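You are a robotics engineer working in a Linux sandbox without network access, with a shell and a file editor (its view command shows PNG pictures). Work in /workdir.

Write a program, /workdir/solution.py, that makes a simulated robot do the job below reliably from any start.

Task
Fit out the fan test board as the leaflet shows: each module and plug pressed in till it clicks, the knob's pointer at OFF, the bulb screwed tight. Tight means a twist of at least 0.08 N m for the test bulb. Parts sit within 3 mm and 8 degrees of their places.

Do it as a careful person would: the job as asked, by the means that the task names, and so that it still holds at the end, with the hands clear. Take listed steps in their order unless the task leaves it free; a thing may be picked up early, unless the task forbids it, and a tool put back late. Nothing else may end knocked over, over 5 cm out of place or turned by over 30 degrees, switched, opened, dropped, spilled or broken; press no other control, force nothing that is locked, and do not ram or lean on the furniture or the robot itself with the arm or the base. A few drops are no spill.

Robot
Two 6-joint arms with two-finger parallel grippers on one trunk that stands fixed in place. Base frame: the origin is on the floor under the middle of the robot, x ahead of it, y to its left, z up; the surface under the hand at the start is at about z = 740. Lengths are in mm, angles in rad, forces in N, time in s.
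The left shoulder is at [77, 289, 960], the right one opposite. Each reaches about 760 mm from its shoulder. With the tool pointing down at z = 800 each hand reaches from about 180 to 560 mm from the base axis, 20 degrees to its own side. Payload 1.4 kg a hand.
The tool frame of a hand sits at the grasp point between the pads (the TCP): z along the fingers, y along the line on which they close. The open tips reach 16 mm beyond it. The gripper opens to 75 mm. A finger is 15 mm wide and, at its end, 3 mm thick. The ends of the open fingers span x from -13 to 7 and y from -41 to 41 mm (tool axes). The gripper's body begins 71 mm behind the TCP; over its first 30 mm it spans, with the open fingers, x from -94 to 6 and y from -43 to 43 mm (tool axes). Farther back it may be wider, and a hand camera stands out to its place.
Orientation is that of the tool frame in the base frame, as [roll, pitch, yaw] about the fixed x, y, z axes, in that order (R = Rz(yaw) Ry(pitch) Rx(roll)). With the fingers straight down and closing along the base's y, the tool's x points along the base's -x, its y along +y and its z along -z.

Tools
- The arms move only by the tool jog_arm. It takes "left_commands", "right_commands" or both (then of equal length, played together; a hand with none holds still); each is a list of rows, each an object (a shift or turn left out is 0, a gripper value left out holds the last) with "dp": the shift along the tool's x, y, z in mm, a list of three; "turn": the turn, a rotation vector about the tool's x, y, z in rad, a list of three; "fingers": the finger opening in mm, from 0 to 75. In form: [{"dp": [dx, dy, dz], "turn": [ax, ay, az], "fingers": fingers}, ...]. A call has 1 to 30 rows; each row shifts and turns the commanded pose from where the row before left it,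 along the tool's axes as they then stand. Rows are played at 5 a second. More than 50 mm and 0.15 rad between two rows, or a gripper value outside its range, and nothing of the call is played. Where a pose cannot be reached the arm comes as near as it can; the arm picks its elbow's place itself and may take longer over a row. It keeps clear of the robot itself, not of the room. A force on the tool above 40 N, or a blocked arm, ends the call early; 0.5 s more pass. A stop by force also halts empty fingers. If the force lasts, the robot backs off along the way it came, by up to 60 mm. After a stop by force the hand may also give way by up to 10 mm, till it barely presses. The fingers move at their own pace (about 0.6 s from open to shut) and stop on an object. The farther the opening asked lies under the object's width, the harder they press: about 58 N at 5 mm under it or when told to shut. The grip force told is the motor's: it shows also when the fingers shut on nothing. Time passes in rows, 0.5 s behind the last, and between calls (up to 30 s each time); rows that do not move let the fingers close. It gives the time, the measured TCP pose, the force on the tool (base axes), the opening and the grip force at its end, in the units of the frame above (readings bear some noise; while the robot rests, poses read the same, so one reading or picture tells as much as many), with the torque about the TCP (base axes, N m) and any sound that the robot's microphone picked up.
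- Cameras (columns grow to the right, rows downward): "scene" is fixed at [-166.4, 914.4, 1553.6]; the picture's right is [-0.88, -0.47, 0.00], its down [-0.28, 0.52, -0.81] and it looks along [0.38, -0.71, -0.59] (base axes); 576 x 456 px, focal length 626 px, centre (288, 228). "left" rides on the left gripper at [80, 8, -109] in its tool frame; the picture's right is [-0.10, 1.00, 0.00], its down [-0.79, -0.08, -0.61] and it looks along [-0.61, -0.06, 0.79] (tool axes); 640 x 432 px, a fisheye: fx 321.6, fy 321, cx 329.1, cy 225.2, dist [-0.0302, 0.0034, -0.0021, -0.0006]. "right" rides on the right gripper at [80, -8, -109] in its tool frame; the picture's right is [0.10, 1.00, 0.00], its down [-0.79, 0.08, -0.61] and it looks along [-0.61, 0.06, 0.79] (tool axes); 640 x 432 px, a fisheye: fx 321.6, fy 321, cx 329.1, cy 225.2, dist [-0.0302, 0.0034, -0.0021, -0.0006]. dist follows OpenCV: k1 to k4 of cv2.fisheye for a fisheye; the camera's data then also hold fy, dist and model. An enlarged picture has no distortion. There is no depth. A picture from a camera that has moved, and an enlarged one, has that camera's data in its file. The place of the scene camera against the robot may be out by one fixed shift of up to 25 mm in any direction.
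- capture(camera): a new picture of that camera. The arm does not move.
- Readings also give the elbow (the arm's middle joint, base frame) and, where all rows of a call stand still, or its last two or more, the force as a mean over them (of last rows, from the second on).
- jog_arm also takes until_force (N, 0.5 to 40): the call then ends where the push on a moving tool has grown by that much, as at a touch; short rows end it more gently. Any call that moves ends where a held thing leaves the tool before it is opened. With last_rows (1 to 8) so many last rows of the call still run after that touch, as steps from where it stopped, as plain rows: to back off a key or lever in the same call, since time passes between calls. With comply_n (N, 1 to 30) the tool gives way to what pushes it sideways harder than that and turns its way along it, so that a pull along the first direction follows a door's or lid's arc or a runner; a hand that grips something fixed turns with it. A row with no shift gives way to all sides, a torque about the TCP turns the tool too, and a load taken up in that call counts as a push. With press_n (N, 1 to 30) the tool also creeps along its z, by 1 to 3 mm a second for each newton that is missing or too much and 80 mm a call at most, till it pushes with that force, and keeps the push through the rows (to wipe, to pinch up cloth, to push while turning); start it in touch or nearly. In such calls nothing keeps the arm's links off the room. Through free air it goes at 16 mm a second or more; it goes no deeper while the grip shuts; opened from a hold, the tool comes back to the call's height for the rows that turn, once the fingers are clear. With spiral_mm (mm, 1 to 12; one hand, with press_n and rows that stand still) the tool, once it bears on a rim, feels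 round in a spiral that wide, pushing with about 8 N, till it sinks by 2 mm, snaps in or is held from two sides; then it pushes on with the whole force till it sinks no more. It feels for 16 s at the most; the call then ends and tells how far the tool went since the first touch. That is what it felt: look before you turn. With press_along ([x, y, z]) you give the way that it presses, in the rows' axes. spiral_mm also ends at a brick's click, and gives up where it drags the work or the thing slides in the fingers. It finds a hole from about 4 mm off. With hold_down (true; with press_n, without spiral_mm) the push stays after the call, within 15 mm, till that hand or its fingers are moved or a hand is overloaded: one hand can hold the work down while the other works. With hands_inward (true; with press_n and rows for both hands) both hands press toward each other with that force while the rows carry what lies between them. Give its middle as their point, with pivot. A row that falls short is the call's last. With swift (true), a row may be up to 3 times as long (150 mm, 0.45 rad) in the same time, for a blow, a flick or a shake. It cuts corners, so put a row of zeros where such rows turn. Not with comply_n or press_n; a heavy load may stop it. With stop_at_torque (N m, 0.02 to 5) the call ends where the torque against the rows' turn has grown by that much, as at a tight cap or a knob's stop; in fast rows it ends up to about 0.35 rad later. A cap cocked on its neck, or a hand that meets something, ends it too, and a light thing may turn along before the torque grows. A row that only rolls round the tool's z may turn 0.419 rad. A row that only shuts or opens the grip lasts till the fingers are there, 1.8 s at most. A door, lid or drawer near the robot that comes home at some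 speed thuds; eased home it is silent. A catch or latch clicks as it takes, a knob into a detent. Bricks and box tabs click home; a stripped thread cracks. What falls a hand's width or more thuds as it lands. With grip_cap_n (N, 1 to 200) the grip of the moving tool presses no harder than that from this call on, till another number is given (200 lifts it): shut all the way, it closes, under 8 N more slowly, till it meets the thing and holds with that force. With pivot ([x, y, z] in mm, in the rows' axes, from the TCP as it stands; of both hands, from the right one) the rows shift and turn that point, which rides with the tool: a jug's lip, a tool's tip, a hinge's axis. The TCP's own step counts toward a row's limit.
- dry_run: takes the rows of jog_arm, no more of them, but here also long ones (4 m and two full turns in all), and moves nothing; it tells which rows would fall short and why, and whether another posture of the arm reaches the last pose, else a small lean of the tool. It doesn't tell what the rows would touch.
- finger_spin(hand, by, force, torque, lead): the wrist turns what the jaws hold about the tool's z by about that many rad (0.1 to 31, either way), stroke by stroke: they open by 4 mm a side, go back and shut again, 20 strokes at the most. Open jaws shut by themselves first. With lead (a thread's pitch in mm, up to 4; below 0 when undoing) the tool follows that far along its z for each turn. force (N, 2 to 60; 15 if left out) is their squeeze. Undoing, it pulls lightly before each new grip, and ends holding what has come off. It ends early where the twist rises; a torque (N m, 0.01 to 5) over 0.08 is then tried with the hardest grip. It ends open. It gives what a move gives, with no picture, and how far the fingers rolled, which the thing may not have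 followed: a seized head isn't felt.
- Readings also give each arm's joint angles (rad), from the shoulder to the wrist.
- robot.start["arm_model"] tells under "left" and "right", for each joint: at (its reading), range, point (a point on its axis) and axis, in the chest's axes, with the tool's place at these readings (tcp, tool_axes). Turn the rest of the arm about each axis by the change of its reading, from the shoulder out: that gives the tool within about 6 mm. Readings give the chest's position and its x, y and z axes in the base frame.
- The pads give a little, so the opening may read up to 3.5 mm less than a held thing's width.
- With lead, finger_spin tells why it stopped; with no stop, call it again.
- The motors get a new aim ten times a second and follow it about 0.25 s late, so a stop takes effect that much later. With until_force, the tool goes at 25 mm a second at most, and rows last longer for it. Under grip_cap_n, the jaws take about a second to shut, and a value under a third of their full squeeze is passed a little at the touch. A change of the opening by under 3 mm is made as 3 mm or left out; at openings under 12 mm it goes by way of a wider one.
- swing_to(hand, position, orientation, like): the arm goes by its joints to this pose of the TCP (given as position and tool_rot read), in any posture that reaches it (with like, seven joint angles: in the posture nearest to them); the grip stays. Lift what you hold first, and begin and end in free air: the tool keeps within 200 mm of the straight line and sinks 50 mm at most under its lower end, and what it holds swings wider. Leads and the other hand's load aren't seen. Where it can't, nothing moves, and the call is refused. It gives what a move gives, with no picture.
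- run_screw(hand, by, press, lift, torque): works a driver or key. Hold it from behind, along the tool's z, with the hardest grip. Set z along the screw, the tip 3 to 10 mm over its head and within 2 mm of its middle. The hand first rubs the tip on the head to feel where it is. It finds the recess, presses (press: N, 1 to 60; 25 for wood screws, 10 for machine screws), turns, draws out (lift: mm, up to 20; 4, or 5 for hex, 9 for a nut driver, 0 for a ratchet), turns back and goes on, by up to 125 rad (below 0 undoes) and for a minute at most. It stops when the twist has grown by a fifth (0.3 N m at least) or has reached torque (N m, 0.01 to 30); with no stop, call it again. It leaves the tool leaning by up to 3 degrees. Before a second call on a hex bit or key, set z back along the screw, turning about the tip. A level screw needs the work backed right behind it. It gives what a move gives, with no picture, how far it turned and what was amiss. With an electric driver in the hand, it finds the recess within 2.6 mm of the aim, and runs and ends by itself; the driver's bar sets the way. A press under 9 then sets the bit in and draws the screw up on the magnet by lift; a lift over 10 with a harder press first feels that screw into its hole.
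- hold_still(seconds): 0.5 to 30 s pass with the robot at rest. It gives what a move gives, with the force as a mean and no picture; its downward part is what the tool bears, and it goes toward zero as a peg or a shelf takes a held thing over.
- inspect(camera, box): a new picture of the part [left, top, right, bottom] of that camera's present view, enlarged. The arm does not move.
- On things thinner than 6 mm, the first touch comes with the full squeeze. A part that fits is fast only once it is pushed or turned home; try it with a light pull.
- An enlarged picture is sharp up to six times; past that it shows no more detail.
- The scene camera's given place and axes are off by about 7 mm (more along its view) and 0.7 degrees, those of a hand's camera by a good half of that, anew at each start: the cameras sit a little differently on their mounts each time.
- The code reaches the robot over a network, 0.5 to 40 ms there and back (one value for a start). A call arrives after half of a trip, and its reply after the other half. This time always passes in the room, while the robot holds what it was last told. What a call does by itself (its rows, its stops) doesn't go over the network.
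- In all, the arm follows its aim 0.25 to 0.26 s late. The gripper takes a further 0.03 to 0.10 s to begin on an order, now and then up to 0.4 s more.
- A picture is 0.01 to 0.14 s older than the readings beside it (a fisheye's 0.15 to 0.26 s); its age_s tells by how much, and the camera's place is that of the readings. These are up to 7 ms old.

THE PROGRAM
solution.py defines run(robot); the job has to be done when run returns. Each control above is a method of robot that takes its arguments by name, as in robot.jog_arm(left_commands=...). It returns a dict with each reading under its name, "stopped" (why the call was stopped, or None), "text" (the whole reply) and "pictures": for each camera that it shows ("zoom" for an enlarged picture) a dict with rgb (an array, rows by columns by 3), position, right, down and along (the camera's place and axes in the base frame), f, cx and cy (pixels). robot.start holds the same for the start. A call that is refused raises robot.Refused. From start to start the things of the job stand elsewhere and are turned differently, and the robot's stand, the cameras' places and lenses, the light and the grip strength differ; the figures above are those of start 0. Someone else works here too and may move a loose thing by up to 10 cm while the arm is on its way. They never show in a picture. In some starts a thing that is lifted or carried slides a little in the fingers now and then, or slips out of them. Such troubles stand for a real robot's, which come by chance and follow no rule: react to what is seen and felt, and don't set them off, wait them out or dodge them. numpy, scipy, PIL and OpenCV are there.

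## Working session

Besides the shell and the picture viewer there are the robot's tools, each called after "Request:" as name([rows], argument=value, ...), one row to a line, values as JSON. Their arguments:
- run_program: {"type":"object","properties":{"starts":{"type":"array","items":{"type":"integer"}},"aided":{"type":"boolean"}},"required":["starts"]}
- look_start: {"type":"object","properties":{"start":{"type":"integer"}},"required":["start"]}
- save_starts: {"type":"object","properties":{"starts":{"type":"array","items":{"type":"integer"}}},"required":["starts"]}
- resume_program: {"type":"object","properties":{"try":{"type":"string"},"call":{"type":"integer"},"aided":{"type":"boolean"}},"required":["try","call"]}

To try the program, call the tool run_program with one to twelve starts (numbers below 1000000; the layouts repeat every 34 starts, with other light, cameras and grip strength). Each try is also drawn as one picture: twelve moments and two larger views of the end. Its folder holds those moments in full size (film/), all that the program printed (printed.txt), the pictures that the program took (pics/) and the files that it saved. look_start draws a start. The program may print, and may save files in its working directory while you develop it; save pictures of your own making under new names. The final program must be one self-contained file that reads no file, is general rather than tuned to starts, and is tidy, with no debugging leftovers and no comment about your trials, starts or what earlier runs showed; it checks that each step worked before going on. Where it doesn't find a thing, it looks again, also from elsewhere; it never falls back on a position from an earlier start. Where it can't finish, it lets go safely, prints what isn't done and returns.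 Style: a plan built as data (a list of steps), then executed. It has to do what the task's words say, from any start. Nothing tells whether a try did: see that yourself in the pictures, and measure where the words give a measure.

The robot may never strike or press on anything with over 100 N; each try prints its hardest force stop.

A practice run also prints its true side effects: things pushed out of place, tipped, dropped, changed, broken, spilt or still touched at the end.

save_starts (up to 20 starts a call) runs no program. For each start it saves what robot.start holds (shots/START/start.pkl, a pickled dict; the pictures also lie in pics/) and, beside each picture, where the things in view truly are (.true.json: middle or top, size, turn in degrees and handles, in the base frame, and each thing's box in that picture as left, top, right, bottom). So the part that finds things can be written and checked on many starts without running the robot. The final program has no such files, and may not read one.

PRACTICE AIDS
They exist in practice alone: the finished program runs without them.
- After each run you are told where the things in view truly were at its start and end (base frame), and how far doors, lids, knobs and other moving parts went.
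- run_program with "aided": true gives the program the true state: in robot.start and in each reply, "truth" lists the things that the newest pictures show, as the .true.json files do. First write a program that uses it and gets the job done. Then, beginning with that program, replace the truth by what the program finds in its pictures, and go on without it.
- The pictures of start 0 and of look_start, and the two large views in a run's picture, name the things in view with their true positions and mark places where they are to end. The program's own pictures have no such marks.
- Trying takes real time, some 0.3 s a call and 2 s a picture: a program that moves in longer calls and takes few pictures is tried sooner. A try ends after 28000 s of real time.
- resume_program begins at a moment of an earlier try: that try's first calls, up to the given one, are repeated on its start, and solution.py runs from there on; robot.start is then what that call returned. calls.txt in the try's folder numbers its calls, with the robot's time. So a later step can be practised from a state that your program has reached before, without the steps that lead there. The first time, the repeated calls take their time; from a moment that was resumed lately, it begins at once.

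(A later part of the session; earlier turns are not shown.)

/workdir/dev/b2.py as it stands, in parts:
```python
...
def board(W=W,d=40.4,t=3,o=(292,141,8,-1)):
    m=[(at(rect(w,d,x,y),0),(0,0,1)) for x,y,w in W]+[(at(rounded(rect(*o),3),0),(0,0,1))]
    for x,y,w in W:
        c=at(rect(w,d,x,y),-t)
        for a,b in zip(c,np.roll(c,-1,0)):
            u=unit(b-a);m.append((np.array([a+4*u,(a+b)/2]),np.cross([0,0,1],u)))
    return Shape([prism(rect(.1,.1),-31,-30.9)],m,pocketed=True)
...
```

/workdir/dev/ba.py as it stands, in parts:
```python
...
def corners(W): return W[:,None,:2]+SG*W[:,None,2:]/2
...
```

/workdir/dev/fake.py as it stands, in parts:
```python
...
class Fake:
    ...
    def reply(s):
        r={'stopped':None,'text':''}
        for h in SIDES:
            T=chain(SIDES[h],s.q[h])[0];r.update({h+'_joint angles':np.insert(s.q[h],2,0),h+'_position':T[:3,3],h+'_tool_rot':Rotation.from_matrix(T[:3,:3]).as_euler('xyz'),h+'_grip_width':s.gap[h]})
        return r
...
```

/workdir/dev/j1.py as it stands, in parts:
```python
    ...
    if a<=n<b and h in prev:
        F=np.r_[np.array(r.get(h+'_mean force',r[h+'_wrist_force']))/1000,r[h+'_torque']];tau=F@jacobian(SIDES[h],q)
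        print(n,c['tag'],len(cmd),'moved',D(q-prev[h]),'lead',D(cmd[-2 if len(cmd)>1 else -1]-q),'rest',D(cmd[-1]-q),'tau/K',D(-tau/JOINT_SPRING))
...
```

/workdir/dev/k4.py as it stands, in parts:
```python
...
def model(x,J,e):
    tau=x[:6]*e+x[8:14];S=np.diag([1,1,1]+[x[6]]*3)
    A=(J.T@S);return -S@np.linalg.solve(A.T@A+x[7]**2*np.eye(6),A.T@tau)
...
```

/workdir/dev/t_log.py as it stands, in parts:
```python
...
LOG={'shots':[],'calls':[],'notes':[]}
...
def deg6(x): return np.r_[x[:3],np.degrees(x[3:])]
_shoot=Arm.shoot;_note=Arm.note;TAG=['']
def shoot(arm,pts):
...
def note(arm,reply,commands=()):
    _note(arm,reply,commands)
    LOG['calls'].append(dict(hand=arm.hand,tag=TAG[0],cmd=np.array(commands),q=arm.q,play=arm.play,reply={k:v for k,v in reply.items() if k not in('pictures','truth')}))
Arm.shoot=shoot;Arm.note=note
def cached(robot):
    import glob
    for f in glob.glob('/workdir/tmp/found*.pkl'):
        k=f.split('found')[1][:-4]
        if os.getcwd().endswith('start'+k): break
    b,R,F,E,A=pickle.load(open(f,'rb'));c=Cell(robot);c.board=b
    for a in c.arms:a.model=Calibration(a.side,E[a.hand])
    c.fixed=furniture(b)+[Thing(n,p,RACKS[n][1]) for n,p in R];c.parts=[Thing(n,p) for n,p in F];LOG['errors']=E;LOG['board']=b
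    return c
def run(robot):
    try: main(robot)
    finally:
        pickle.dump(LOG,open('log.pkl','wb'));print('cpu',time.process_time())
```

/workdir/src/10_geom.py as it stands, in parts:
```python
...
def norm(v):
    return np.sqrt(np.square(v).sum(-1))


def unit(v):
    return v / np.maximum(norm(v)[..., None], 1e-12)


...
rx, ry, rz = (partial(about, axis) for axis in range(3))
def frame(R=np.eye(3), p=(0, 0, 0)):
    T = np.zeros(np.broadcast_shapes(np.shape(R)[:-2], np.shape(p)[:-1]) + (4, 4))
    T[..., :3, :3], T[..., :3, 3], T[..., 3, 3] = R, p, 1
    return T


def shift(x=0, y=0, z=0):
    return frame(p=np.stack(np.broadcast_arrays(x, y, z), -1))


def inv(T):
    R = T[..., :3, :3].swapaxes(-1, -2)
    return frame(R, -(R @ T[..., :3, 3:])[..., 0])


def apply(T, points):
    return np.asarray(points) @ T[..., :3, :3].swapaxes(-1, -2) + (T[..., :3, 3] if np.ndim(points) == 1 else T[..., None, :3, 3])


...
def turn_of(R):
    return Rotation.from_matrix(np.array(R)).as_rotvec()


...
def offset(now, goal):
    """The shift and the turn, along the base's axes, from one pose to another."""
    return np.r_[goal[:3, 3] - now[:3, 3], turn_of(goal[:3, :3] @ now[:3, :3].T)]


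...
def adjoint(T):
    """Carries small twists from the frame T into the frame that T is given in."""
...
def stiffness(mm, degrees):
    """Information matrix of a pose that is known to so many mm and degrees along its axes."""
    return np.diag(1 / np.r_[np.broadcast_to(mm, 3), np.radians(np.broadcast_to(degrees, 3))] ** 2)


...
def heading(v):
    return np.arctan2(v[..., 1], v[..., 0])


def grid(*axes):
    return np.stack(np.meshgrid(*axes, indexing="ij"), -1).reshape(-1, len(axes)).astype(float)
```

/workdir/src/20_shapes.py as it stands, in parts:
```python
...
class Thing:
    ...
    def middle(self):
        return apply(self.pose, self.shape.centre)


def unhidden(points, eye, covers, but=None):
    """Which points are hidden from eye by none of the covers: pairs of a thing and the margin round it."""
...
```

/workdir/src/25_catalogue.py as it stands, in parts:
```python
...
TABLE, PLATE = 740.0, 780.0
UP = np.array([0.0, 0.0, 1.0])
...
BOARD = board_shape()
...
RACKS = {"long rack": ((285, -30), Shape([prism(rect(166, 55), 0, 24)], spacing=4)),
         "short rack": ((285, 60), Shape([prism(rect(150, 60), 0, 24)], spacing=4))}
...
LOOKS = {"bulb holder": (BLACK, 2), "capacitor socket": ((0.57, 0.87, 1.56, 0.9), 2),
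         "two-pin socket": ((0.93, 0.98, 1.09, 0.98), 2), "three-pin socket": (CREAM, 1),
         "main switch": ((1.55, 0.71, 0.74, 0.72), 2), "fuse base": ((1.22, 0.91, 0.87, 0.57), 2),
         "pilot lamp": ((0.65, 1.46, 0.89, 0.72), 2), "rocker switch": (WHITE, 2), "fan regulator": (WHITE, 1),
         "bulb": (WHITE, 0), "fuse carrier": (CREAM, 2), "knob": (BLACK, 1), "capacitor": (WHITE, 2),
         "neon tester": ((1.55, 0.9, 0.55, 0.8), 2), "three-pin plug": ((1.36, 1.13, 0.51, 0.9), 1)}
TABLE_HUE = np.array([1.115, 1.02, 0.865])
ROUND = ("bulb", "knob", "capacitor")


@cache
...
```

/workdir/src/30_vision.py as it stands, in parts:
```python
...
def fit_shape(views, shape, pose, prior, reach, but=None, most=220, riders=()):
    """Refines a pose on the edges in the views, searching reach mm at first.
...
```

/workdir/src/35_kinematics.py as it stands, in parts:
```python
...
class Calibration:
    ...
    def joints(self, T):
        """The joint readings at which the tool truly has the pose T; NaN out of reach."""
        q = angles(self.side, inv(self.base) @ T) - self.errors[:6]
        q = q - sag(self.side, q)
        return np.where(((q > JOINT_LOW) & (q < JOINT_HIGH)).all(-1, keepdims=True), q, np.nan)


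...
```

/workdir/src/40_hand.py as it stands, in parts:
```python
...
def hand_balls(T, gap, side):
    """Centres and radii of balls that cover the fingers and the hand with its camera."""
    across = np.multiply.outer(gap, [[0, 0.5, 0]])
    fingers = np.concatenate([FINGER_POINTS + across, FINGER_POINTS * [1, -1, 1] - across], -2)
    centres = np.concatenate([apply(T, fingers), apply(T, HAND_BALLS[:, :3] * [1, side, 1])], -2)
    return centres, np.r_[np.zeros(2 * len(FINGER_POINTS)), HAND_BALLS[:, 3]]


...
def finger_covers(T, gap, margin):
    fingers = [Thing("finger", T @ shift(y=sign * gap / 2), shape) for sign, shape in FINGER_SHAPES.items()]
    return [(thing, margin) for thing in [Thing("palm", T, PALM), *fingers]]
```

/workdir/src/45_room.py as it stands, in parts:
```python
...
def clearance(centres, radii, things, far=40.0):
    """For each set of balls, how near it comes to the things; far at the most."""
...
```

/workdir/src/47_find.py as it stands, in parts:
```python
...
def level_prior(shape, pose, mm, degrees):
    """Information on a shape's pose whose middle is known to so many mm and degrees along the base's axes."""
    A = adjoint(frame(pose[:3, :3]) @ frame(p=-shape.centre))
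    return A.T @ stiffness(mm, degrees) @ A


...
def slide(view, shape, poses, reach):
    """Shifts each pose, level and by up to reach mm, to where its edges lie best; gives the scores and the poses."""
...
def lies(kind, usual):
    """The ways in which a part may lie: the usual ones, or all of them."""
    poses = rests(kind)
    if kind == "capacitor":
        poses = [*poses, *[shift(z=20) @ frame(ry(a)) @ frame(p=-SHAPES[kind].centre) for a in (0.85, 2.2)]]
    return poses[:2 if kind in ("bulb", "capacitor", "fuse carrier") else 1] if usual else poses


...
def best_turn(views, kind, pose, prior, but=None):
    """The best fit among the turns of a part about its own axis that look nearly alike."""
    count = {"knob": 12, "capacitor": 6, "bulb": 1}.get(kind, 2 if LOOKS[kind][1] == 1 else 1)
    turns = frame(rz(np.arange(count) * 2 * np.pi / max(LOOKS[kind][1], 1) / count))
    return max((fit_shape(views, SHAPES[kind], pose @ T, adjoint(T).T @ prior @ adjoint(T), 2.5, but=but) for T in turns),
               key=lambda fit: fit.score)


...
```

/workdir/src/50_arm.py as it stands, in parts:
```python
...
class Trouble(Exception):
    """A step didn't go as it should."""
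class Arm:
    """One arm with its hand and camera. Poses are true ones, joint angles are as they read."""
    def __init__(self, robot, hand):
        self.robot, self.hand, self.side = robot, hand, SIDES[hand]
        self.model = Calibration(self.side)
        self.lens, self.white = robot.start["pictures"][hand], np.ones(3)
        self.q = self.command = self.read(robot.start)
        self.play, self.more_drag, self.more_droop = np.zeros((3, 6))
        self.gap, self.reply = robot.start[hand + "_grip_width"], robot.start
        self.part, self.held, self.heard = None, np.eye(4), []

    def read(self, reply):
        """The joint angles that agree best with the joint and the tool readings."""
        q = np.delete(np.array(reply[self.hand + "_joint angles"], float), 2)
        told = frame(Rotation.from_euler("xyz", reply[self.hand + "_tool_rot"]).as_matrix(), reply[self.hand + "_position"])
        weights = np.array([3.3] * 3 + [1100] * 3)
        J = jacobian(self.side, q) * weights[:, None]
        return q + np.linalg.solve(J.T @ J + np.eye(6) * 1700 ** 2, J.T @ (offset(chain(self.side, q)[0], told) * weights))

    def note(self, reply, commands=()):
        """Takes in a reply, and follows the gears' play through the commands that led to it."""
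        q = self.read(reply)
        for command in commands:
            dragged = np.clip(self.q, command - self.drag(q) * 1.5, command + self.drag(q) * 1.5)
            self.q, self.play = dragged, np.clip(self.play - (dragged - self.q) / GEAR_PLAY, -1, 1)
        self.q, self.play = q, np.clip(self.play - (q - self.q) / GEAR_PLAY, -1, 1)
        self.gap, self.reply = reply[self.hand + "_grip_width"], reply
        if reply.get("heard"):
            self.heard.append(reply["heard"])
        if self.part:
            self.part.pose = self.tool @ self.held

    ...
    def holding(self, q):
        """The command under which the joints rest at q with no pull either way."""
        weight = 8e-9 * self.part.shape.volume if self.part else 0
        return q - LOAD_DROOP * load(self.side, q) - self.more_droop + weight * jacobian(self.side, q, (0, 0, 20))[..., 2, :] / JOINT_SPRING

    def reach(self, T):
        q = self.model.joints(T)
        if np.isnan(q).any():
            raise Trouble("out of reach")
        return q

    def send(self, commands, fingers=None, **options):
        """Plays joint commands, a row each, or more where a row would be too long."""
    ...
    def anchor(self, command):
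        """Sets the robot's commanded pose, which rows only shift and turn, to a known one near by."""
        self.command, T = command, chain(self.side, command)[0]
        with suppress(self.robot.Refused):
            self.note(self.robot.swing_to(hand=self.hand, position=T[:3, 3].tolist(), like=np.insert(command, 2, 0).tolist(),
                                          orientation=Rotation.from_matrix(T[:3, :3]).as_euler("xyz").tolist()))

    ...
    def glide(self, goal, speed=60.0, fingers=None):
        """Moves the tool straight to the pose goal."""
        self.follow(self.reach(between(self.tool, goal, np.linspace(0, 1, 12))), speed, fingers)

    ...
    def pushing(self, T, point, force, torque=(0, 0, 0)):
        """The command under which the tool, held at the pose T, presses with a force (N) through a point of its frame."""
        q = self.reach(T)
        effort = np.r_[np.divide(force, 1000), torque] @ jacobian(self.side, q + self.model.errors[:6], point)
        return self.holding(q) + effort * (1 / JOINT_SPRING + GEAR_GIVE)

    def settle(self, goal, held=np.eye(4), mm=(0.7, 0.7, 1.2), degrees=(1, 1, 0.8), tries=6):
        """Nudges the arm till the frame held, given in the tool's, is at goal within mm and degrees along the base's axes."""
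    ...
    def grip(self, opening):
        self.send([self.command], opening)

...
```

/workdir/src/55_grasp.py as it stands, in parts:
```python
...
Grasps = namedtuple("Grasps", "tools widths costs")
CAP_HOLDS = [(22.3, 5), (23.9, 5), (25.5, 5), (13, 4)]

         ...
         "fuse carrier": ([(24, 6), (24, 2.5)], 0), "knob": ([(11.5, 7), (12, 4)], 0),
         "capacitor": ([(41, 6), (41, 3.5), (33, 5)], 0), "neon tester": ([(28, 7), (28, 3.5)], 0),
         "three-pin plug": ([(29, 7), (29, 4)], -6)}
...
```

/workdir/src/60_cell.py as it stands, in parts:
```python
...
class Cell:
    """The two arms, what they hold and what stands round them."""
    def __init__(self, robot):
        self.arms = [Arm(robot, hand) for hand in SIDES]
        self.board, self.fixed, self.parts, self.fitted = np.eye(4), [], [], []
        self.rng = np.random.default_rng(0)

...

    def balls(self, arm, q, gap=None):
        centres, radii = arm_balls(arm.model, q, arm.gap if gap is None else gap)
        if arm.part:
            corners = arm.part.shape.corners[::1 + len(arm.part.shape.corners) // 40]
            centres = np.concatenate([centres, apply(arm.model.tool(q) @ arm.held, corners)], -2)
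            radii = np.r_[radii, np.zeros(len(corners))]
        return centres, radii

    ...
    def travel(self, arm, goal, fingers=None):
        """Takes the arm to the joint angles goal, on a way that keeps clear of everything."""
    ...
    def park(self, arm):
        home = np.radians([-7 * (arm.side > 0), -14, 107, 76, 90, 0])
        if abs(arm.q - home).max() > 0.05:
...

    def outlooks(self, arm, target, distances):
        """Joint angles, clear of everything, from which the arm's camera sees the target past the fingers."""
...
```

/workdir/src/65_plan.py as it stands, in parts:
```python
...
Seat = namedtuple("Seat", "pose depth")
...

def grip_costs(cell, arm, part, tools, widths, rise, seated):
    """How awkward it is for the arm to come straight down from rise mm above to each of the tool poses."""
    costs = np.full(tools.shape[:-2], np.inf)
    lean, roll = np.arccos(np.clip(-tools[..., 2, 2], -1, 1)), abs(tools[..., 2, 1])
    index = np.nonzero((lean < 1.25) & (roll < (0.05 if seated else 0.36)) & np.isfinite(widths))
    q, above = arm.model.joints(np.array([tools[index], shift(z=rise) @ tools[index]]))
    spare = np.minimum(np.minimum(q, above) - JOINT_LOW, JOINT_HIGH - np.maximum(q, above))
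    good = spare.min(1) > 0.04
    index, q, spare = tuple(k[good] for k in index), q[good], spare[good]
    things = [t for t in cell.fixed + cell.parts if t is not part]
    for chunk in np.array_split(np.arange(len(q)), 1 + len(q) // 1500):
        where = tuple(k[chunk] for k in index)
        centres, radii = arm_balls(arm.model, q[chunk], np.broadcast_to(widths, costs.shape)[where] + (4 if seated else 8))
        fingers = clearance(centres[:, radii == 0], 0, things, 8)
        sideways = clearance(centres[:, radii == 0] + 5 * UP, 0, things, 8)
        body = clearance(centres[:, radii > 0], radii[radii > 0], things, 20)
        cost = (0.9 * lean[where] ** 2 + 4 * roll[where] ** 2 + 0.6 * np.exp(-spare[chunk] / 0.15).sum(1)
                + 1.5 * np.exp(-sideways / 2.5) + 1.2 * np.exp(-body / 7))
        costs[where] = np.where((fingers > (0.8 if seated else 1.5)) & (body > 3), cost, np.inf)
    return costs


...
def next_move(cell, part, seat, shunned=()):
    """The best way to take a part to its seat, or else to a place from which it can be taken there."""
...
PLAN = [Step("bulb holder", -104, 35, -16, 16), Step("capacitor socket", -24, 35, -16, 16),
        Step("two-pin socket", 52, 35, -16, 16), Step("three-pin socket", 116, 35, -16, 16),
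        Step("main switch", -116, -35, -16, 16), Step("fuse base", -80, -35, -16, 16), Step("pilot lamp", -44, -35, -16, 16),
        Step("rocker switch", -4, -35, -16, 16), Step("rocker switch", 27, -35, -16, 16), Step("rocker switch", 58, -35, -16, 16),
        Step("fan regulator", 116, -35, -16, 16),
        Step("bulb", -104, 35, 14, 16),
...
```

```bash
cd /workdir && cat > src/70_sight.py <<'EOF'
# ---------------------------------------------------------------- looking closely

def look(cell, arm, points):
    """A view of the points that knows what may hide them."""
    view, other = arm.shoot(points), cell.other(arm)
    view.covers = ([(t, 0.4) for t in cell.parts] + finger_covers(other.tool, other.gap, 3)
                   + [(t, -3.5) for t in cell.fixed if t.kind == "board" or t.kind in RACKS])
    return view


def surroundings(part, margin):
    return part.middle + grid([-1, 1], [-1, 1], [-1, 1]) * (0.6 * part.shape.radius + margin)


def register(cell, view):
    """Moves a view to where the board and its modules show it to be, and gives that motion."""
    A = adjoint(inv(view.camera) @ cell.board)
    modules = [t for t in cell.fitted if t.kind not in LOOSE]
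    fit = fit_shape([view], BOARD, cell.board, A.T @ stiffness(1.5, 0.3) @ A, 3.5, most=900, riders=modules)
    motion = cell.board @ inv(fit.pose) if fit.score > 0.35 else np.eye(4)
    trace("reg %.2f" % fit.score, deg6(offset(view.camera, motion @ view.camera)))  #dev
    view.move(motion)
    return motion


def locate(cell, arm, part):
    """Measures a part that lies under the hand; one that isn't there is forgotten."""
    view = look(cell, arm, surroundings(part, 22))
    fit = fit_shape([view], part.shape, part.pose, level_prior(part.shape, part.pose, (5, 5, 1.2), (3, 3, 8)), 7, but=part)
    if fit.score < 0.6:
        pose = slide(view, part.shape, part.pose[None], 18)[1][0]
        fit = max(fit, fit_shape([view], part.shape, pose, level_prior(part.shape, pose, (4, 4, 1.2), (3, 3, 12)), 5, but=part),
                  key=lambda fit: fit.score)
    trace("locate %.2f shown %.2f" % (fit.score, fit.shown), deg6(offset(part.pose, fit.pose)))  #dev
    if fit.score < 0.45:
        cell.forget(part)
        raise Trouble(f"the {part.kind} isn't where it was")
    part.pose = best_turn([view], part.kind, fit.pose, level_prior(part.shape, fit.pose, (3, 3, 1), (3, 3, 8)), part).pose


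def fit_held(arm, views, tool, turns):
    """Measures where the part sits in the fingers, which may have let it slide; with turns, also how it is turned."""
    part = arm.part
    A = adjoint(shift(z=-11) @ arm.held)
    spread = np.linalg.inv(A.T @ stiffness((3, 0.8, 3), (1.2, 5, 1.2)) @ A)
    spread[5, 5] += 0.03 * (part.kind in ROUND)
    prior = np.linalg.inv(spread)
    fit = fit_shape(views, part.shape, tool @ arm.held, prior, 3.5, but=part)
    if fit.score < 0.58:
        slips = [shift(x, 0, z + 11) @ frame(ry(a)) @ shift(z=-11) for x, z, a in grid([-6, 0, 6], [0, 7], [-0.25, 0, 0.25])]
        fit = max([fit] + [fit_shape(views, part.shape, tool @ slip @ arm.held, prior, 5, but=part, most=120) for slip in slips],
                  key=lambda fit: fit.score)
    if turns:
        fit = best_turn(views, part.kind, fit.pose, prior, part)
    trace("held %.2f shown %.2f" % (fit.score, fit.shown), deg6(offset(arm.held, inv(tool) @ fit.pose)))  #dev
    if fit.score < 0.4:
        raise Trouble(f"the {part.kind} isn't seen in the fingers")
    arm.held, part.pose = inv(tool) @ fit.pose, fit.pose


def sight(cell, arm, watching):
    """Measures the held part against the board, and gives its pose in the frame of the tool as that reads."""
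    part = arm.part
    views = [look(cell, eye, surroundings(part, 45)) for eye in [arm, cell.other(arm)][:1 + watching]]
    tool = register(cell, views[0]) @ arm.tool
    part.pose = tool @ arm.held
    if watching:
        register(cell, views[1])
    fit_held(arm, views, tool, watching)
    return inv(arm.tool) @ part.pose


def watch(cell, arm):
    """Sets the other hand's camera where it sees the held part's foot from another side, if it can."""
    watcher, part = cell.other(arm), arm.part
    foot = part.shape.corners[part.shape.corners[:, 2] < 0.1]
    foot = apply(part.pose, foot[::1 + len(foot) // 8] - UP)
    target = foot.mean(0)
    q = cell.outlooks(watcher, target, [190, 260, 340])
    eyes = (watcher.model.tool(q) @ watcher.model.mount)[:, :3, 3]
    covers = finger_covers(arm.tool, arm.gap, 3) + [(t, 0.4) for t in cell.parts]
    centres, radii = cell.balls(arm, arm.q)
    rays, own = unit(eyes - target), unit(apply(arm.tool, arm.model.mount[:3, 3]) - target)
    merit = norm(np.cross(rays, own)) - norm(eyes - target) / 400 - 0.4 * abs(rays[:, 2] - 0.4) - 0.1 * abs(q - watcher.q).max(1)
    for k, eye in enumerate(eyes):
        free = (cdist(np.linspace(target, eye, 12), centres[radii > 0]) - radii[radii > 0]).min() > 5
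        merit[k] += 2 * free * unhidden(np.vstack([foot, foot - 14 * UP * (part.pose[2, 3] > PLATE + 26)]), eye, covers).mean()
    for k in np.argsort(-merit)[:3]:
        with suppress(Trouble):
            cell.travel(watcher, q[k], 0)
            trace("watch %.2f" % merit[k], rays[k], own, norm(eyes[k] - target))  #dev
            return True
    return False


EOF
cat > src/75_hands.py <<'EOF'
# ---------------------------------------------------------------- taking, laying down and pressing in

def opening(cell, arm, part, tool, width):
    """The opening at which the fingers have most room between a part and its neighbours."""
    gaps = np.minimum(width + np.arange(4, 17, 2), 75)
    centres, radii = hand_balls(np.repeat(tool[None], len(gaps), 0), gaps, arm.side)
    room = clearance(centres[:, radii == 0] + 4 * UP, 0, [t for t in cell.fixed + cell.parts if t is not part], 9)
    return gaps[np.minimum(room, (gaps - width) / 2).argmax()]


def approach(cell, part, plan):
    """Hovers over a part and measures it, till the move that plan makes for it suits where it lies."""
    for _ in range(4):
        move, before = plan(part), part.pose
        if np.isinf(move.cost):
            raise Trouble(f"no way to take the {part.kind}")
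        arm, tool = move.arm, part.pose @ move.grip
        trace(part.kind, arm.hand, "cost %.1f" % move.cost, desc(tool), ">", desc(move.goal @ move.grip), move.seated)  #dev
        cell.park(cell.other(arm))
        cell.travel(arm, arm.reach(shift(z=45) @ tool), opening(cell, arm, part, tool, move.width))
        locate(cell, arm, part)
        change = offset(tool, part.pose @ move.grip)
        if norm(change[:3]) < 7 and norm(change[3:]) < 0.1:
            return move
    raise Trouble(f"the {part.kind} can't be made out")


def pick(cell, part, move):
    """Grips the part under the hand, lifts it and measures how it sits."""
    arm, tool = move.arm, part.pose @ move.grip
    room = (arm.gap - move.width) / 2
    above = shift(z=min(part.shape.radius, 16)) @ tool
    arm.glide(above)
    arm.settle(above, mm=(0.3 * room, 0.3 * room, 4), degrees=(2, 2, 2), tries=3)
    arm.glide(tool, 35)
    arm.settle(tool, mm=(1.3, 1.3, 1), degrees=(2.5, 2.5, 2.5), tries=3)
    trace("at grip", deg6(offset(tool, arm.tool)), arm.gap, move.width)  #dev
    arm.grip(max(move.width - 12, 0))
    if not -5 < arm.gap - move.width < 2.5:
        arm.grip(min(move.width + 2 * room, 75))
        raise Trouble(f"the fingers missed the {part.kind}")
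    arm.part, arm.held, arm.source = part, inv(arm.tool) @ part.pose, part.pose
    arm.glide(shift(z=45) @ arm.tool)
    fit_held(arm, [look(cell, arm, surroundings(part, 15))], arm.tool, False)


def release(cell, arm):
    part, arm.part = arm.part, None
    arm.grip(min(opening(cell, arm, part, arm.tool, arm.gap + 1.5), arm.gap + 11))


def withdraw(cell, arm):
    """Lifts the hand, as nearly straight up as it can reach."""
    ways = [shift(z=up) @ arm.tool @ shift(z=-back) for up, back in ((45, 0), (32, 0), (22, 15), (10, 30), (0, 35))]
    arm.glide(next((way for way in ways if np.isfinite(arm.model.joints(way)).all()), arm.tool))


def put_down(cell, arm, goal):
    """Sets the held part down at the pose goal and lets go."""
    part = arm.part
    cell.travel(arm, arm.reach(shift(z=30) @ goal @ inv(arm.held)))
    fit_held(arm, [look(cell, arm, surroundings(part, 15))], arm.tool, False)
    arm.glide(shift(z=6) @ goal @ inv(arm.held))
    arm.settle(shift(z=6) @ goal, arm.held, mm=(2.5, 2.5, 3), degrees=(1, 1, 3), tries=2)
    for _ in range(3):
        height = part.pose[2, 3]
        arm.glide(shift(z=goal[2, 3] - 4 - height) @ arm.tool, 30)
        if height - part.pose[2, 3] < 1.5 or part.pose[2, 3] < goal[2, 3] + 0.3:
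            break
    trace("put", deg6(offset(goal, part.pose)))  #dev
    pose = shift(*(part.pose - goal)[:2, 3]) @ goal
    release(cell, arm)
    part.pose = pose
    withdraw(cell, arm)


def seat_for(cell, arm, seat):
    """Of the part's poses in its seat that look alike, the one that best suits the grip that it is in."""
    goals = seat.pose @ frame(rz(np.linspace(0, 2 * np.pi, LOOKS[arm.part.kind][1] or 24, endpoint=False)))
    tools = goals @ inv(arm.held)
    costs = grip_costs(cell, arm, arm.part, tools, np.full(len(goals), arm.gap), seat.depth + 20, True, slack=2.5)
    if np.isinf(costs).all():
        raise Trouble(f"the {arm.part.kind} can't be seated in this grip")
    return goals[np.argmin(costs + 0.2 * norm(turn_of(tools[:, :3, :3] @ arm.tool[:3, :3].T)))]


def press(arm, pose, aim, force, rows=2):
    """Leans on the held part, which is at pose, straight down with force N."""
    command = arm.pushing(pose @ inv(aim), aim[:3, 3], -force * UP)
    arm.send([*np.linspace(arm.command, command, rows + 1)[1:], command])


def enter(cell, arm, seat):
    """Lines the held part up over its seat and starts it in; gives its goal and its pose in the tool's frame."""
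    part, watching, misses = arm.part, False, 0
    for _ in range(24):
        goal = seat_for(cell, arm, seat)
        high, low = (shift(z=seat.depth + gap) @ goal for gap in (20, 3))
        off = offset(part.pose, high)
        if norm(off[:2]) > 15 or norm(off[3:]) > 0.2:
            cell.park(cell.other(arm))
            cell.travel(arm, arm.reach(high @ inv(arm.held)))
            watching = False
        if not watching and (part.kind == "capacitor" or misses > 1):
            watching = watch(cell, arm)
        aim = sight(cell, arm, watching)
        off = offset(part.pose, low)
        trace("seen", deg6(-off))  #dev
        if norm(off[:2]) > 15 or norm(off[3:]) > 0.2:
            continue
        if norm(off[:2]) > 5 or norm(off[3:]) > 0.08:
            arm.glide(shift(z=max(-off[2], 3)) @ low @ inv(aim), 40)
        if norm(off[:3]) > 4 or norm(off[3:]) > 0.05:
            arm.glide(low @ inv(aim), 40)
        worst = arm.settle(low, aim, mm=(0.35, 0.35, 1.8), degrees=(1.5, 1.5, 0.6), tries=4)
        trace("settled %.1f" % worst, deg6(offset(low, arm.tool @ aim)))  #dev
        if norm(off[:2]) > 1.5 or abs(off[2]) > 3.5 or worst > 2:
            continue
        gap = (arm.tool @ aim - goal)[2, 3] - seat.depth
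        arm.glide(shift(z=-gap - 5) @ arm.tool, 30)
        trace("landed", deg6(offset(goal, arm.tool @ aim)) - seat.depth * np.eye(6)[2])  #dev
        if (arm.tool @ aim - goal)[2, 3] > seat.depth - 3:
            press(arm, shift(z=-2) @ arm.tool @ aim, aim, 6)
            trace("leaned", deg6(offset(goal, arm.tool @ aim)) - seat.depth * np.eye(6)[2])  #dev
        if (arm.tool @ aim - goal)[2, 3] < seat.depth - 3:
            return goal, aim
        misses += 1
        arm.send([arm.holding(arm.q)])
        arm.glide(shift(z=6) @ arm.tool, 35)
        if misses == 6:
            break
    raise Trouble(f"the {part.kind} won't enter")


def insert(cell, arm, seat):
    """Presses the held part into its seat till it clicks, lets go and checks that it is home."""
    part = arm.part
    goal, aim = enter(cell, arm, seat)
    arm.heard.clear()
    arm.glide(goal @ inv(aim), 35)
    for force in (8, 14, 20, 25, 30, 34):
        press(arm, goal, aim, force)
        trace("F", force, deg6(offset(goal, arm.tool @ aim)), arm.reply[arm.hand + "_wrist_force"], arm.heard)  #dev
        if arm.heard:
            break
    press(arm, goal, aim, 0, 3)
    sight(cell, arm, False)
    trace("home", deg6(offset(goal, part.pose)), arm.heard)  #dev
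    release(cell, arm)
    part.pose = goal
    cell.fitted.append(part)
    cell.park(cell.other(arm))
    withdraw(cell, arm)


EOF
python3 - <<'EOF'
def sub(f,a,b):
    s=open(f).read();assert a in s,(f,a);open(f,'w').write(s.replace(a,b,1))
sub('src/25_catalogue.py','ROUND = ("bulb", "knob", "capacitor")\n','ROUND = ("bulb", "knob", "capacitor")\nLOOSE = (*ROUND, "fuse carrier", "neon tester", "three-pin plug")\n')
sub('src/50_arm.py','self.part, self.held, self.heard = None, np.eye(4), []','self.part, self.held, self.source, self.heard = None, np.eye(4), np.eye(4), []')
sub('src/60_cell.py','''    def balls(''','''    def forget(self, part):
        self.parts.remove(part)
        self.last_seen = part.middle

    def balls(''')
sub('src/60_cell.py','''        self.rng =''','''        self.last_seen = None
        self.rng =''')
sub('src/65_plan.py','rise, seated):','rise, seated, slack=0.0):')
sub('src/65_plan.py','(lean < 1.25) & (roll < (0.05 if seated else 0.36))','(lean < 1.25 + 0.05 * slack) & (roll < 0.36)')
sub('src/65_plan.py','good = spare.min(1) > 0.04','good = spare.min(1) > 0.04 - 0.012 * slack')
sub('src/65_plan.py','(fingers > (0.8 if seated else 1.5)) & (body > 3)','(fingers + slack > 1.5) & (body + slack > 3)')
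sub('src/55_grasp.py','CAP_HOLDS = [(22.3, 5), (23.9, 5), (25.5, 5), (13, 4)]','CAP_HOLDS = [(23.6, 5), (25.2, 5), (13, 4)]')
s=open('dev/t_log.py').read()
a=s.index('_shoot=Arm.shoot');b=s.index('def note(')
s=s[:a]+'''_shoot=Arm.shoot;_note=Arm.note;TAG=[''];NOW=[0]
def trace(*a): print('%4.0f'%NOW[0],*a,flush=True)
def desc(T):
    z=T[:3,2];return '%d@%d%s'%(np.degrees(np.arccos(min(1,-z[2]))),np.degrees(heading(z)) if z[2]>-.999 else np.degrees(heading(-T[:3,0])),'h' if T[2,0]>.05 else '')
def shoot(arm,pts):
    v=_shoot(arm,pts);LOG['shots'].append(dict(hand=arm.hand,q=arm.q,play=arm.play,gap=arm.gap,tag=TAG[0],f=v.f,cx=v.middle[0]+.5,cy=v.middle[1]+.5,time=NOW[0],call=len(LOG['calls']),view=v,
        parts=[(t.kind,t.pose) for t in CELL[0].parts] if CELL else [],part=CELL[0].parts.index(arm.part) if arm.part else None));return v
CELL=[]
'''+s[b:]
s=s.replace("    _note(arm,reply,commands)\n","    _note(arm,reply,commands);NOW[0]=reply['time_s']\n")
s=s.replace("c=Cell(robot);c.board=b","c=Cell(robot);c.board=b;CELL.append(c)")
s=s.replace("        pickle.dump(LOG","        for s in LOG['shots']: s['camera']=s.pop('view').camera\n        pickle.dump(LOG")
open('dev/t_log.py','w').write(s)
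EOF
cat > dev/t_x3.py <<'EOF'


def main(robot):
    cell=cached(robot)
    for a in cell.arms: a.anchor(a.holding(a.q))
    for n,step in enumerate(PLAN):
        if step.kind=='bulb': continue
        seat=Seat(cell.board@shift(step.x,step.y,step.z),step.depth);trace('=====',n,step.kind)
        try:
            for hop in range(4):
                part=min((p for p in cell.parts if p.kind==step.kind and p not in cell.fitted),key=lambda p:norm(p.middle-[380,0,750]))
                move=approach(cell,part,lambda p:next_move(cell,p,seat));pick(cell,part,move)
                if move.seated: insert(cell,move.arm,seat);break
                put_down(cell,move.arm,move.goal)
        except Trouble as e:
            trace('TROUBLE',e)
            for a in cell.arms:
                if a.part:
                    withdraw(cell,a)
                    try: put_down(cell,a,a.source)
                    except Trouble as e: trace('TROUBLE',e);return
            if n<11: return
    for a in cell.arms: cell.park(a)
    trace('done',len(cell.fitted))
EOF
./build.sh dev/t_log.py dev/t_x3.py
```

```text
(no output)
```

Request:
run_program(starts=[6,8])

```text
start 6: the program ran to its end; ended at 1 s after 2 calls; force stops 0; side effects: none; picture: runs/014_start6/film.png
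truly, at the start (base frame, mm): bulb holder middle [748.0, 223.0, 763.0], turned 111.0 degrees; capacitor socket middle [565.0, 182.0, 753.0], turned 76.0 degrees; two-pin socket middle [322.0, 41.0, 753.0], turned 84.0 degrees; three-pin socket middle [304.0, 222.0, 753.0], turned -98.0 degrees; main switch middle [351.0, 110.0, 755.0], turned 84.0 degrees; fuse base middle [278.0, -83.0, 753.0], turned -107.0 degrees; pilot lamp middle [292.0, -149.0, 756.0], turned -149.0 degrees; rocker switch middle [356.0, -130.0, 755.0], turned -19.0 degrees; rocker switch middle [285.0, 147.0, 755.0], turned 120.0 degrees; rocker switch middle [371.0, -243.0, 755.0], turned -2.0 degrees; fan regulator middle [386.0, 209.0, 759.0], turned -165.0 degrees; test bulb middle [520.0, -201.0, 776.0], turned -28.0 degrees; fuse carrier middle [274.0, -291.0, 749.0], turned -105.0 degrees; regulator knob middle [518.0, -450.0, 749.0], turned -106.0 degrees; test capacitor middle [574.0, -109.0, 752.0], turned 122.0 degrees; test capacitor middle [319.0, -245.0, 752.0], turned -45.0 degrees
truly, at the end (base frame, mm): bulb holder middle [748.0, 223.0, 763.0], turned 111.0 degrees; capacitor socket middle [565.0, 182.0, 753.0], turned 76.0 degrees; two-pin socket middle [322.0, 41.0, 753.0], turned 84.0 degrees; three-pin socket middle [304.0, 222.0, 753.0], turned -98.0 degrees; main switch middle [351.0, 110.0, 755.0], turned 84.0 degrees; fuse base middle [278.0, -83.0, 753.0], turned -107.0 degrees; pilot lamp middle [292.0, -149.0, 756.0], turned -149.0 degrees; rocker switch middle [356.0, -130.0, 755.0], turned -19.0 degrees; rocker switch middle [285.0, 147.0, 755.0], turned 120.0 degrees; rocker switch middle [371.0, -243.0, 755.0], turned -2.0 degrees; fan regulator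 middle [386.0, 209.0, 759.0], turned -165.0 degrees; test bulb middle [520.0, -201.0, 776.0], turned -28.0 degrees; fuse carrier middle [274.0, -291.0, 749.0], turned -105.0 degrees; regulator knob middle [518.0, -450.0, 749.0], turned -106.0 degrees; test capacitor middle [574.0, -109.0, 752.0], turned 122.0 degrees; test capacitor middle [319.0, -245.0, 752.0], turned -45.0 degrees
   1 ===== 0 bulb holder
   1 TROUBLE no way to take the bulb holder
cpu 0.81281913

start 8: the program ran to its end; ended at 1282 s after 947 calls; force stops 0; side effects: none; picture: runs/014_start8/film.png
truly, at the start (base frame, mm): bulb holder middle [456.0, 224.0, 763.0], turned 103.0 degrees; capacitor socket middle [357.0, 203.0, 753.0], turned -102.0 degrees; two-pin socket middle [277.0, -361.0, 753.0], turned 97.0 degrees; three-pin socket middle [286.0, 327.0, 753.0], turned -37.0 degrees; main switch middle [372.0, 90.0, 755.0], turned -26.0 degrees; fuse base middle [558.0, 245.0, 753.0], turned 1.0 degrees; pilot lamp middle [253.0, -69.0, 756.0], turned -62.0 degrees; rocker switch middle [281.0, 36.0, 755.0], turned -87.0 degrees; rocker switch middle [343.0, -125.0, 755.0], turned 53.0 degrees; rocker switch middle [363.0, 18.0, 755.0], turned -167.0 degrees; fan regulator middle [361.0, 300.0, 759.0], turned -8.0 degrees; test bulb middle [517.0, -287.0, 782.0], turned -87.0 degrees; fuse carrier middle [579.0, 65.0, 749.0], turned -169.0 degrees; regulator knob middle [298.0, -15.0, 749.0], turned 157.0 degrees; test capacitor middle [372.0, -329.0, 752.0], turned -165.0 degrees; test capacitor middle [534.0, -349.0, 752.0], turned 118.0 degrees
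truly, at the end (base frame, mm): bulb holder middle [511.0, 132.0, 787.0], turned 91.0 degrees; capacitor socket middle [511.0, 52.0, 778.0], turned -90.0 degrees; two-pin socket middle [511.0, -24.0, 778.0], turned -90.0 degrees; three-pin socket middle [511.0, -88.0, 778.0], turned -90.0 degrees; main switch middle [441.0, 144.0, 779.0], turned 90.0 degrees; fuse base middle [441.0, 108.0, 778.0], turned -90.0 degrees; pilot lamp middle [441.0, 72.0, 780.0], turned -90.0 degrees; rocker switch middle [441.0, 1.0, 779.0], turned -90.0 degrees; rocker switch middle [441.0, -30.0, 779.0], turned 90.0 degrees; rocker switch middle [441.0, 32.0, 779.0], turned -90.0 degrees; fan regulator middle [441.0, -88.0, 783.0], turned -90.0 degrees; test bulb middle [517.0, -287.0, 782.0], turned -87.0 degrees; fuse carrier middle [579.0, 65.0, 749.0], turned -169.0 degrees; regulator knob middle [441.0, -88.0, 801.0], turned -89.0 degrees; test capacitor middle [330.0, 69.0, 752.0], turned 150.0 degrees; test capacitor middle [530.0, -348.0, 752.0], turned -61.0 degrees
87 -0.01 -0.22 -0.01]
1195 seen [ 0.3  -0.25 15.99  0.12  0.11 -0.2 ]
1201 settled 0.9 [ 0.32  0.25 -0.26  0.14 -0.   -0.03]
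1201 reg 0.73 [-0.93  0.48 -0.19 -0.12  0.15  0.08]
1201 held 0.68 shown 0.75 [ 0.32 -0.1  -0.43  0.12  0.18  0.35]
1201 seen [-0.05 -0.53  0.29  0.08  0.15 -0.44]
1206 settled 0.5 [-0.18  0.18  0.34  0.19  0.21  0.05]
1208 landed [ 0.77  0.62 -0.25  0.38 -0.16  0.06]
1209 leaned [ 0.41  0.59 -1.11  0.37 -0.05  0.07]
1211 reg 0.74 [-0.78  0.59  0.53  0.06  0.09  0.08]
1211 held 0.68 shown 0.75 [-0.09  0.03  0.17  0.05 -0.05  0.22]
1211 seen [-0.24  0.64  1.83  0.35  0.29 -0.16]
1214 settled 0.5 [-0.11 -0.16 -0.94  0.04  0.39  0.04]
1216 landed [ 1.4   0.58 -0.13  0.25 -0.01  0.05]
1217 leaned [ 0.75  0.22 -1.22  0.17  0.13  0.04]
1223 watch 1.49 [-0.49  0.85  0.22] [-0.75 -0.07  0.66] 260.0086337263346
1223 reg 0.75 [-0.58  0.25  0.75 -0.03  0.01  0.01]
1223 reg 0.71 [ 0.33 -1.39 -0.43 -0.01  0.11 -0.31]
1223 held 0.74 shown 0.76 [ 0.59  0.05 -0.77 -0.59  0.49 -0.53]
1223 seen [ 0.12 -0.4   1.55  0.27  0.87  0.67]
1226 settled 0.7 [-0.18 -0.11 -1.11  0.4   1.06  0.11]
1228 landed [0.76 0.35 0.57 0.47 0.92 0.11]
1229 leaned [-0.16 -0.17 -1.94  0.32  1.22  0.11]
1231 reg 0.75 [-0.71  0.16  0.87 -0.03  0.06 -0.03]
1231 reg 0.72 [ 0.34 -1.41 -0.34 -0.03  0.09 -0.31]
1231 held 0.74 shown 0.76 [ 0.02  0.05  0.02 -0.03 -0.01 -0.06]
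1231 seen [ 0.51  0.24 -0.52  0.31  1.3   0.13]
1237 settled 0.9 [ 0.31 -0.11 -1.08 -0.31  0.93  0.15]
1239 landed [ 2.62  1.06  1.18 -0.09  0.49  0.15]
1240 leaned [ 1.98  0.7   0.   -0.17  0.64  0.16]
1242 reg 0.74 [-0.35 -0.11  0.79 -0.1  -0.04  0.03]
1242 reg 0.70 [ 0.37 -1.5  -0.24 -0.04  0.06 -0.32]
1242 held 0.75 shown 0.75 [-0.05 -0.04  0.03  0.13 -0.09 -0.04]
1242 seen [ 1.06 -0.36 -0.15 -0.55  0.78  0.21]
1244 settled 0.8 [ 0.09 -0.29 -0.31 -0.45  0.99 -0.11]
1245 landed [ 1.17  0.24  0.76 -0.27  0.64 -0.1 ]
1246 leaned [ 0.96  0.2   0.21 -0.29  0.71 -0.1 ]
1249 reg 0.75 [-0.65  0.18  0.43  0.05  0.1   0.02]
1249 reg 0.70 [ 0.42 -1.49 -0.09 -0.03  0.04 -0.33]
1249 held 0.75 shown 0.76 [ 0.06  0.15 -0.03 -0.37  0.22  0.09]
1249 seen [-1.44  0.05 -0.55  0.06  1.41 -0.06]
1253 settled 0.8 [ 0.29  0.18 -0.2  -0.39  0.8  -0.04]
1255 landed [ 1.01  0.51  0.57 -0.25  0.51 -0.03]
1256 leaned [ 0.74  0.34 -0.35 -0.3   0.61 -0.02]
1258 TROUBLE the three-pin plug won't enter
1265 held 0.79 shown 0.75 [-0.07 -0.19  0.13  0.46 -0.53 -0.13]
1270 put [ 1.57  1.77  0.79  0.08 -0.33  0.04]
1282 done 13
cpu 46.585083683
```

```bash
cd /workdir
grep -E "=====|TROUBLE|cost|landed|leaned|home|put|watch" runs/014_start8/printed.txt | cut -c1-110 | head -150
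```

```text
   2 ===== 0 bulb holder
   2 bulb holder left cost 0.4 15@-4 > 14@-14 True
  38 landed [ 0.71 -0.79 -1.26 -0.76  0.19  0.08]
  40 leaned [-0.23 -0.43 -2.6  -0.69  0.38  0.08]
  44 landed [-0.19 -0.02 -1.42 -0.42  0.37 -0.16]
  45 leaned [-0.73  0.2  -3.72 -0.4   0.42 -0.16]
  52 home [ 0.45 -0.74 -0.52 -0.91 -0.01  0.  ] ['snap']
  55 ===== 1 capacitor socket
  55 capacitor socket left cost 0.8 12@-92 > 14@-89 True
 104 landed [ 0.06  0.36 -5.26 -0.08 -0.99 -0.31]
 110 home [ 0.2  -0.59 -0.58 -0.04 -0.14 -0.24] ['snap']
 114 ===== 2 two-pin socket
 114 two-pin socket right cost 0.9 21@-86 > 22@90 True
 145 landed [ 1.17  0.79 -1.13  0.68 -0.16  0.01]
 146 leaned [-0.99 -0.46 -4.56  0.45  0.25 -0.  ]
 154 home [ 0.2   0.31  0.28  0.81 -0.1  -0.01] ['snap']
 157 ===== 3 three-pin socket
 157 three-pin socket left cost 3.9 0@-37 > 0@-30 False
 181 put [ 1.73 -0.37 -0.1  -0.1   0.03  0.14]
 185 three-pin socket right cost 0.6 14@59 > 14@0 True
 227 landed [ 2.03  1.01  0.23  0.01  0.36 -0.02]
 228 leaned [ 1.7   0.85 -0.37 -0.03  0.44 -0.03]
 236 landed [ 3.1   1.31 -0.15  0.09 -0.31  0.37]
 237 leaned [ 2.81  1.16 -0.79  0.06 -0.23  0.37]
 244 watch 1.37 [-0.46  0.8   0.38] [-0.67 -0.08  0.73] 340.0114544221042
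 249 landed [ 2.92  1.03  0.94  0.32 -0.44 -0.22]
 250 leaned [ 2.57  0.85  0.31  0.28 -0.36 -0.22]
 276 landed [ 0.14 -0.22 -1.56  0.1   0.12  0.06]
 277 leaned [-1.14 -0.86 -3.75  0.01  0.29  0.06]
 284 home [-0.53 -0.06  0.36 -0.07  0.06  0.02] ['snap']
 292 ===== 4 main switch
 292 main switch left cost 0.5 0@-115 > 0@0 True
 328 landed [ 2.   -0.7  -1.22  0.08 -0.33 -0.13]
 329 leaned [ 1.76 -0.55 -1.71  0.1  -0.31 -0.13]
 334 landed [ 1.81 -0.77 -0.23  0.33 -0.51 -0.07]
 335 leaned [ 2.07 -0.46 -0.71  0.42 -0.57 -0.07]
 342 watch 1.55 [-0.46 -0.8   0.38] [-0.5   0.06  0.86] 260.0149313105212
 345 landed [-0.18  0.44 -2.67  0.26 -0.09 -0.02]
 346 leaned [ 0.39  0.23 -3.54  0.22 -0.18 -0.02]
 353 home [ 0.81  0.06 -1.44  0.09 -0.78  0.18] ['snap']
 360 ===== 5 fuse base
 360 fuse base left cost 0.6 14@0 > 14@-89 True
 390 landed [ 1.44 -0.37 -1.1  -0.12 -0.27  0.08]
 391 leaned [-0.12  0.42 -3.04 -0.04 -0.1   0.08]
 398 home [-0.05 -0.88 -0.32 -0.81 -0.07  0.  ] ['snap']
 401 ===== 6 pilot lamp
 401 pilot lamp left cost 0.4 5@-152 > 0@-89 True
 431 landed [-0.2  -0.01 -3.88 -0.33  0.19  0.02]
 438 home [ 0.33 -0.96 -0.99 -0.71  0.05  0.14] ['snap']
 441 ===== 7 rocker switch
 441 rocker switch left cost 0.5 4@-71 > 7@0 True
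 462 landed [ 0.19  0.43 -1.1   0.13 -0.33  0.13]
 463 leaned [-0.24  0.76 -1.97  0.21 -0.23  0.13]
 472 landed [ 0.97 -1.16  0.58 -0.04  0.04 -0.  ]
 474 leaned [ 0.36 -0.74 -0.22  0.07  0.2   0.  ]
 480 watch 1.58 [-0.25 -0.94  0.22] [-0.59  0.05  0.81] 260.0040276528475
 498 landed [ 1.06 -0.77 -0.31 -0.17 -0.14 -0.08]
 499 leaned [ 0.16 -0.14 -1.76 -0.04  0.06 -0.08]
 505 landed [-2.12  1.33  0.15  0.23  0.48 -0.01]
 507 leaned [-2.11  1.33  0.15  0.23  0.48 -0.01]
 526 landed [ 0.58 -0.19 -1.56 -0.13 -0.11  0.25]
 527 leaned [-0.41  0.54 -4.79 -0.04  0.02  0.25]
 534 home [-0.59  0.07 -0.03 -0.05 -0.07 -0.18] ['snap']
 542 ===== 8 rocker switch
 542 rocker switch left cost 0.5 4@-120 > 7@-89 True
 591 landed [ 0.21 -0.13 -3.37 -0.43 -0.73 -0.05]
 598 home [ 0.2  -1.91 -1.17 -1.6  -0.06  0.08] ['snap']
 601 ===== 9 rocker switch
 601 rocker switch right cost 0.6 17@65 > 7@90 True
 609 rocker switch right cost 0.5 7@52 > 7@90 True
 650 landed [-0.03  0.36 -3.01  0.06 -0.27  0.09]
 656 home [ 0.36 10.14 -0.57 14.77 -0.28 -0.17] ['snap']
 660 ===== 10 fan regulator
 660 fan regulator left cost 0.9 22@72 > 22@0 True
 715 landed [ 0.27 -0.51 -0.75 -0.29  0.09 -0.29]
 716 leaned [-1.19  0.98 -3.27 -0.03  0.38 -0.29]
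 722 home [-0.82  0.11  0.34 -0.22 -0.14 -0.05] ['snap']
 726 ===== 12 fuse carrier
 726 TROUBLE no way to take the fuse carrier
 726 ===== 13 knob
 726 knob right cost 0.3 0@-7 > 0@105 True
 761 landed [ 0.42 -0.29 -1.68  0.13  0.18 -0.2 ]
 762 leaned [-0.15 -0.42 -2.27  0.14  0.29 -0.2 ]
 771 landed [ 0.76  0.41 -1.06  0.73 -0.09  0.05]
 772 leaned [ 0.45  0.18 -1.57  0.7  -0.04  0.05]
 779 watch 1.03 [-0.24  0.89  0.38] [ 0.22 -0.5   0.84] 340.00855779888036
 798 landed [ 0.28 -0.22 -3.79 -0.55 -0.75  0.02]
 804 home [ 1.17 -3.54  2.39 -5.76 -1.98 -0.71] ['snap']
 812 ===== 14 capacitor
 812 capacitor right cost 5.7 15@-25 > 16@39 False
 839 put [ 0.62 -2.2  -0.8   0.02  0.15 -0.07]
 842 capacitor left cost 1.8 23@-106h > 67@-89 True
 872 watch 2.11 [-0.89 -0.24  0.38] [0.31 0.95 0.1 ] 260.01404974456864
 872 TROUBLE out of reach
 889 put [-0.11 -5.05  4.17 -2.56 -0.48 -0.52]
 893 ===== 15 capacitor
 893 capacitor left cost 2.3 29@-108h > 59@-89 True
 901 capacitor left cost 5.9 14@147 > 15@-30 False
 924 put [ 0.91 -1.69  0.17  0.1  -0.08 -0.13]
 928 capacitor left cost 1.6 30@-118h > 59@-89 True
 931 capacitor left cost 6.2 13@-26 > 16@-30 False
 961 put [ 1.75 -1.64  0.65 -0.75 -0.13 -0.07]
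 964 capacitor left cost 1.6 30@57h > 59@30 True
 990 watch 1.80 [-0.   -0.98  0.22] [-0.86 -0.45  0.25] 340.00704733853325
1010 landed [ 1.55 -0.89 -0.08  0.43 -1.02 -0.02]
1011 leaned [ 0.72 -2.04 -2.17  0.13 -0.68 -0.21]
1020 landed [ 1.57 -1.23  1.19 -0.35 -0.54  0.07]
1021 leaned [ 0.38 -2.21 -0.85 -0.61 -0.11 -0.16]
1038 landed [ 1.84 -1.44 -0.87  0.12 -0.93 -0.01]
1039 leaned [ 1.15 -2.39 -2.6  -0.08 -0.61 -0.22]
1067 landed [ 0.65 -0.42  0.15 -0.49 -0.71 -0.  ]
1068 leaned [-1.11 -1.23 -2.29 -0.7  -0.12 -0.32]
1078 landed [ 1.35 -1.36  0.93 -0.53 -0.68 -0.09]
1079 leaned [ 0.25 -2.15 -1.05 -0.72 -0.26 -0.27]
1090 landed [ 1.89 -1.35  0.21 -1.45 -0.09  0.06]
1091 leaned [ 0.99 -2.69 -1.71 -1.82  0.25 -0.14]
1094 TROUBLE the capacitor won't enter
1109 put [ 1.85 -1.17 -0.12 -0.68 -0.35  0.15]
1112 ===== 16 neon tester
1112 neon tester right cost 1.5 44@-73 > 45@90 True
1156 landed [ 0.2   0.3   0.22 -0.48 -0.6   0.04]
1158 leaned [ 0.02 -0.77 -1.27 -0.78 -0.56 -0.06]
1167 landed [ 0.47  0.46 -0.75  0.39 -0.46 -0.01]
1168 leaned [ 0.1  -1.42 -3.26 -0.14 -0.38 -0.18]
1175 home [-0.09  4.53  0.07 -3.87 -0.32  0.05] ['snap']
1178 ===== 17 three-pin plug
1178 three-pin plug right cost 0.8 21@-1 > 22@0 True
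1208 landed [ 0.77  0.62 -0.25  0.38 -0.16  0.06]
1209 leaned [ 0.41  0.59 -1.11  0.37 -0.05  0.07]
1216 landed [ 1.4   0.58 -0.13  0.25 -0.01  0.05]
1217 leaned [ 0.75  0.22 -1.22  0.17  0.13  0.04]
1223 watch 1.49 [-0.49  0.85  0.22] [-0.75 -0.07  0.66] 260.0086337263346
1228 landed [0.76 0.35 0.57 0.47 0.92 0.11]
1229 leaned [-0.16 -0.17 -1.94  0.32  1.22  0.11]
1239 landed [ 2.62  1.06  1.18 -0.09  0.49  0.15]
1240 leaned [ 1.98  0.7   0.   -0.17  0.64  0.16]
1245 landed [ 1.17  0.24  0.76 -0.27  0.64 -0.1 ]
1246 leaned [ 0.96  0.2   0.21 -0.29  0.71 -0.1 ]
1255 landed [ 1.01  0.51  0.57 -0.25  0.51 -0.03]
1256 leaned [ 0.74  0.34 -0.35 -0.3   0.61 -0.02]
1258 TROUBLE the three-pin plug won't enter
1270 put [ 1.57  1.77  0.79  0.08 -0.33  0.04]
```

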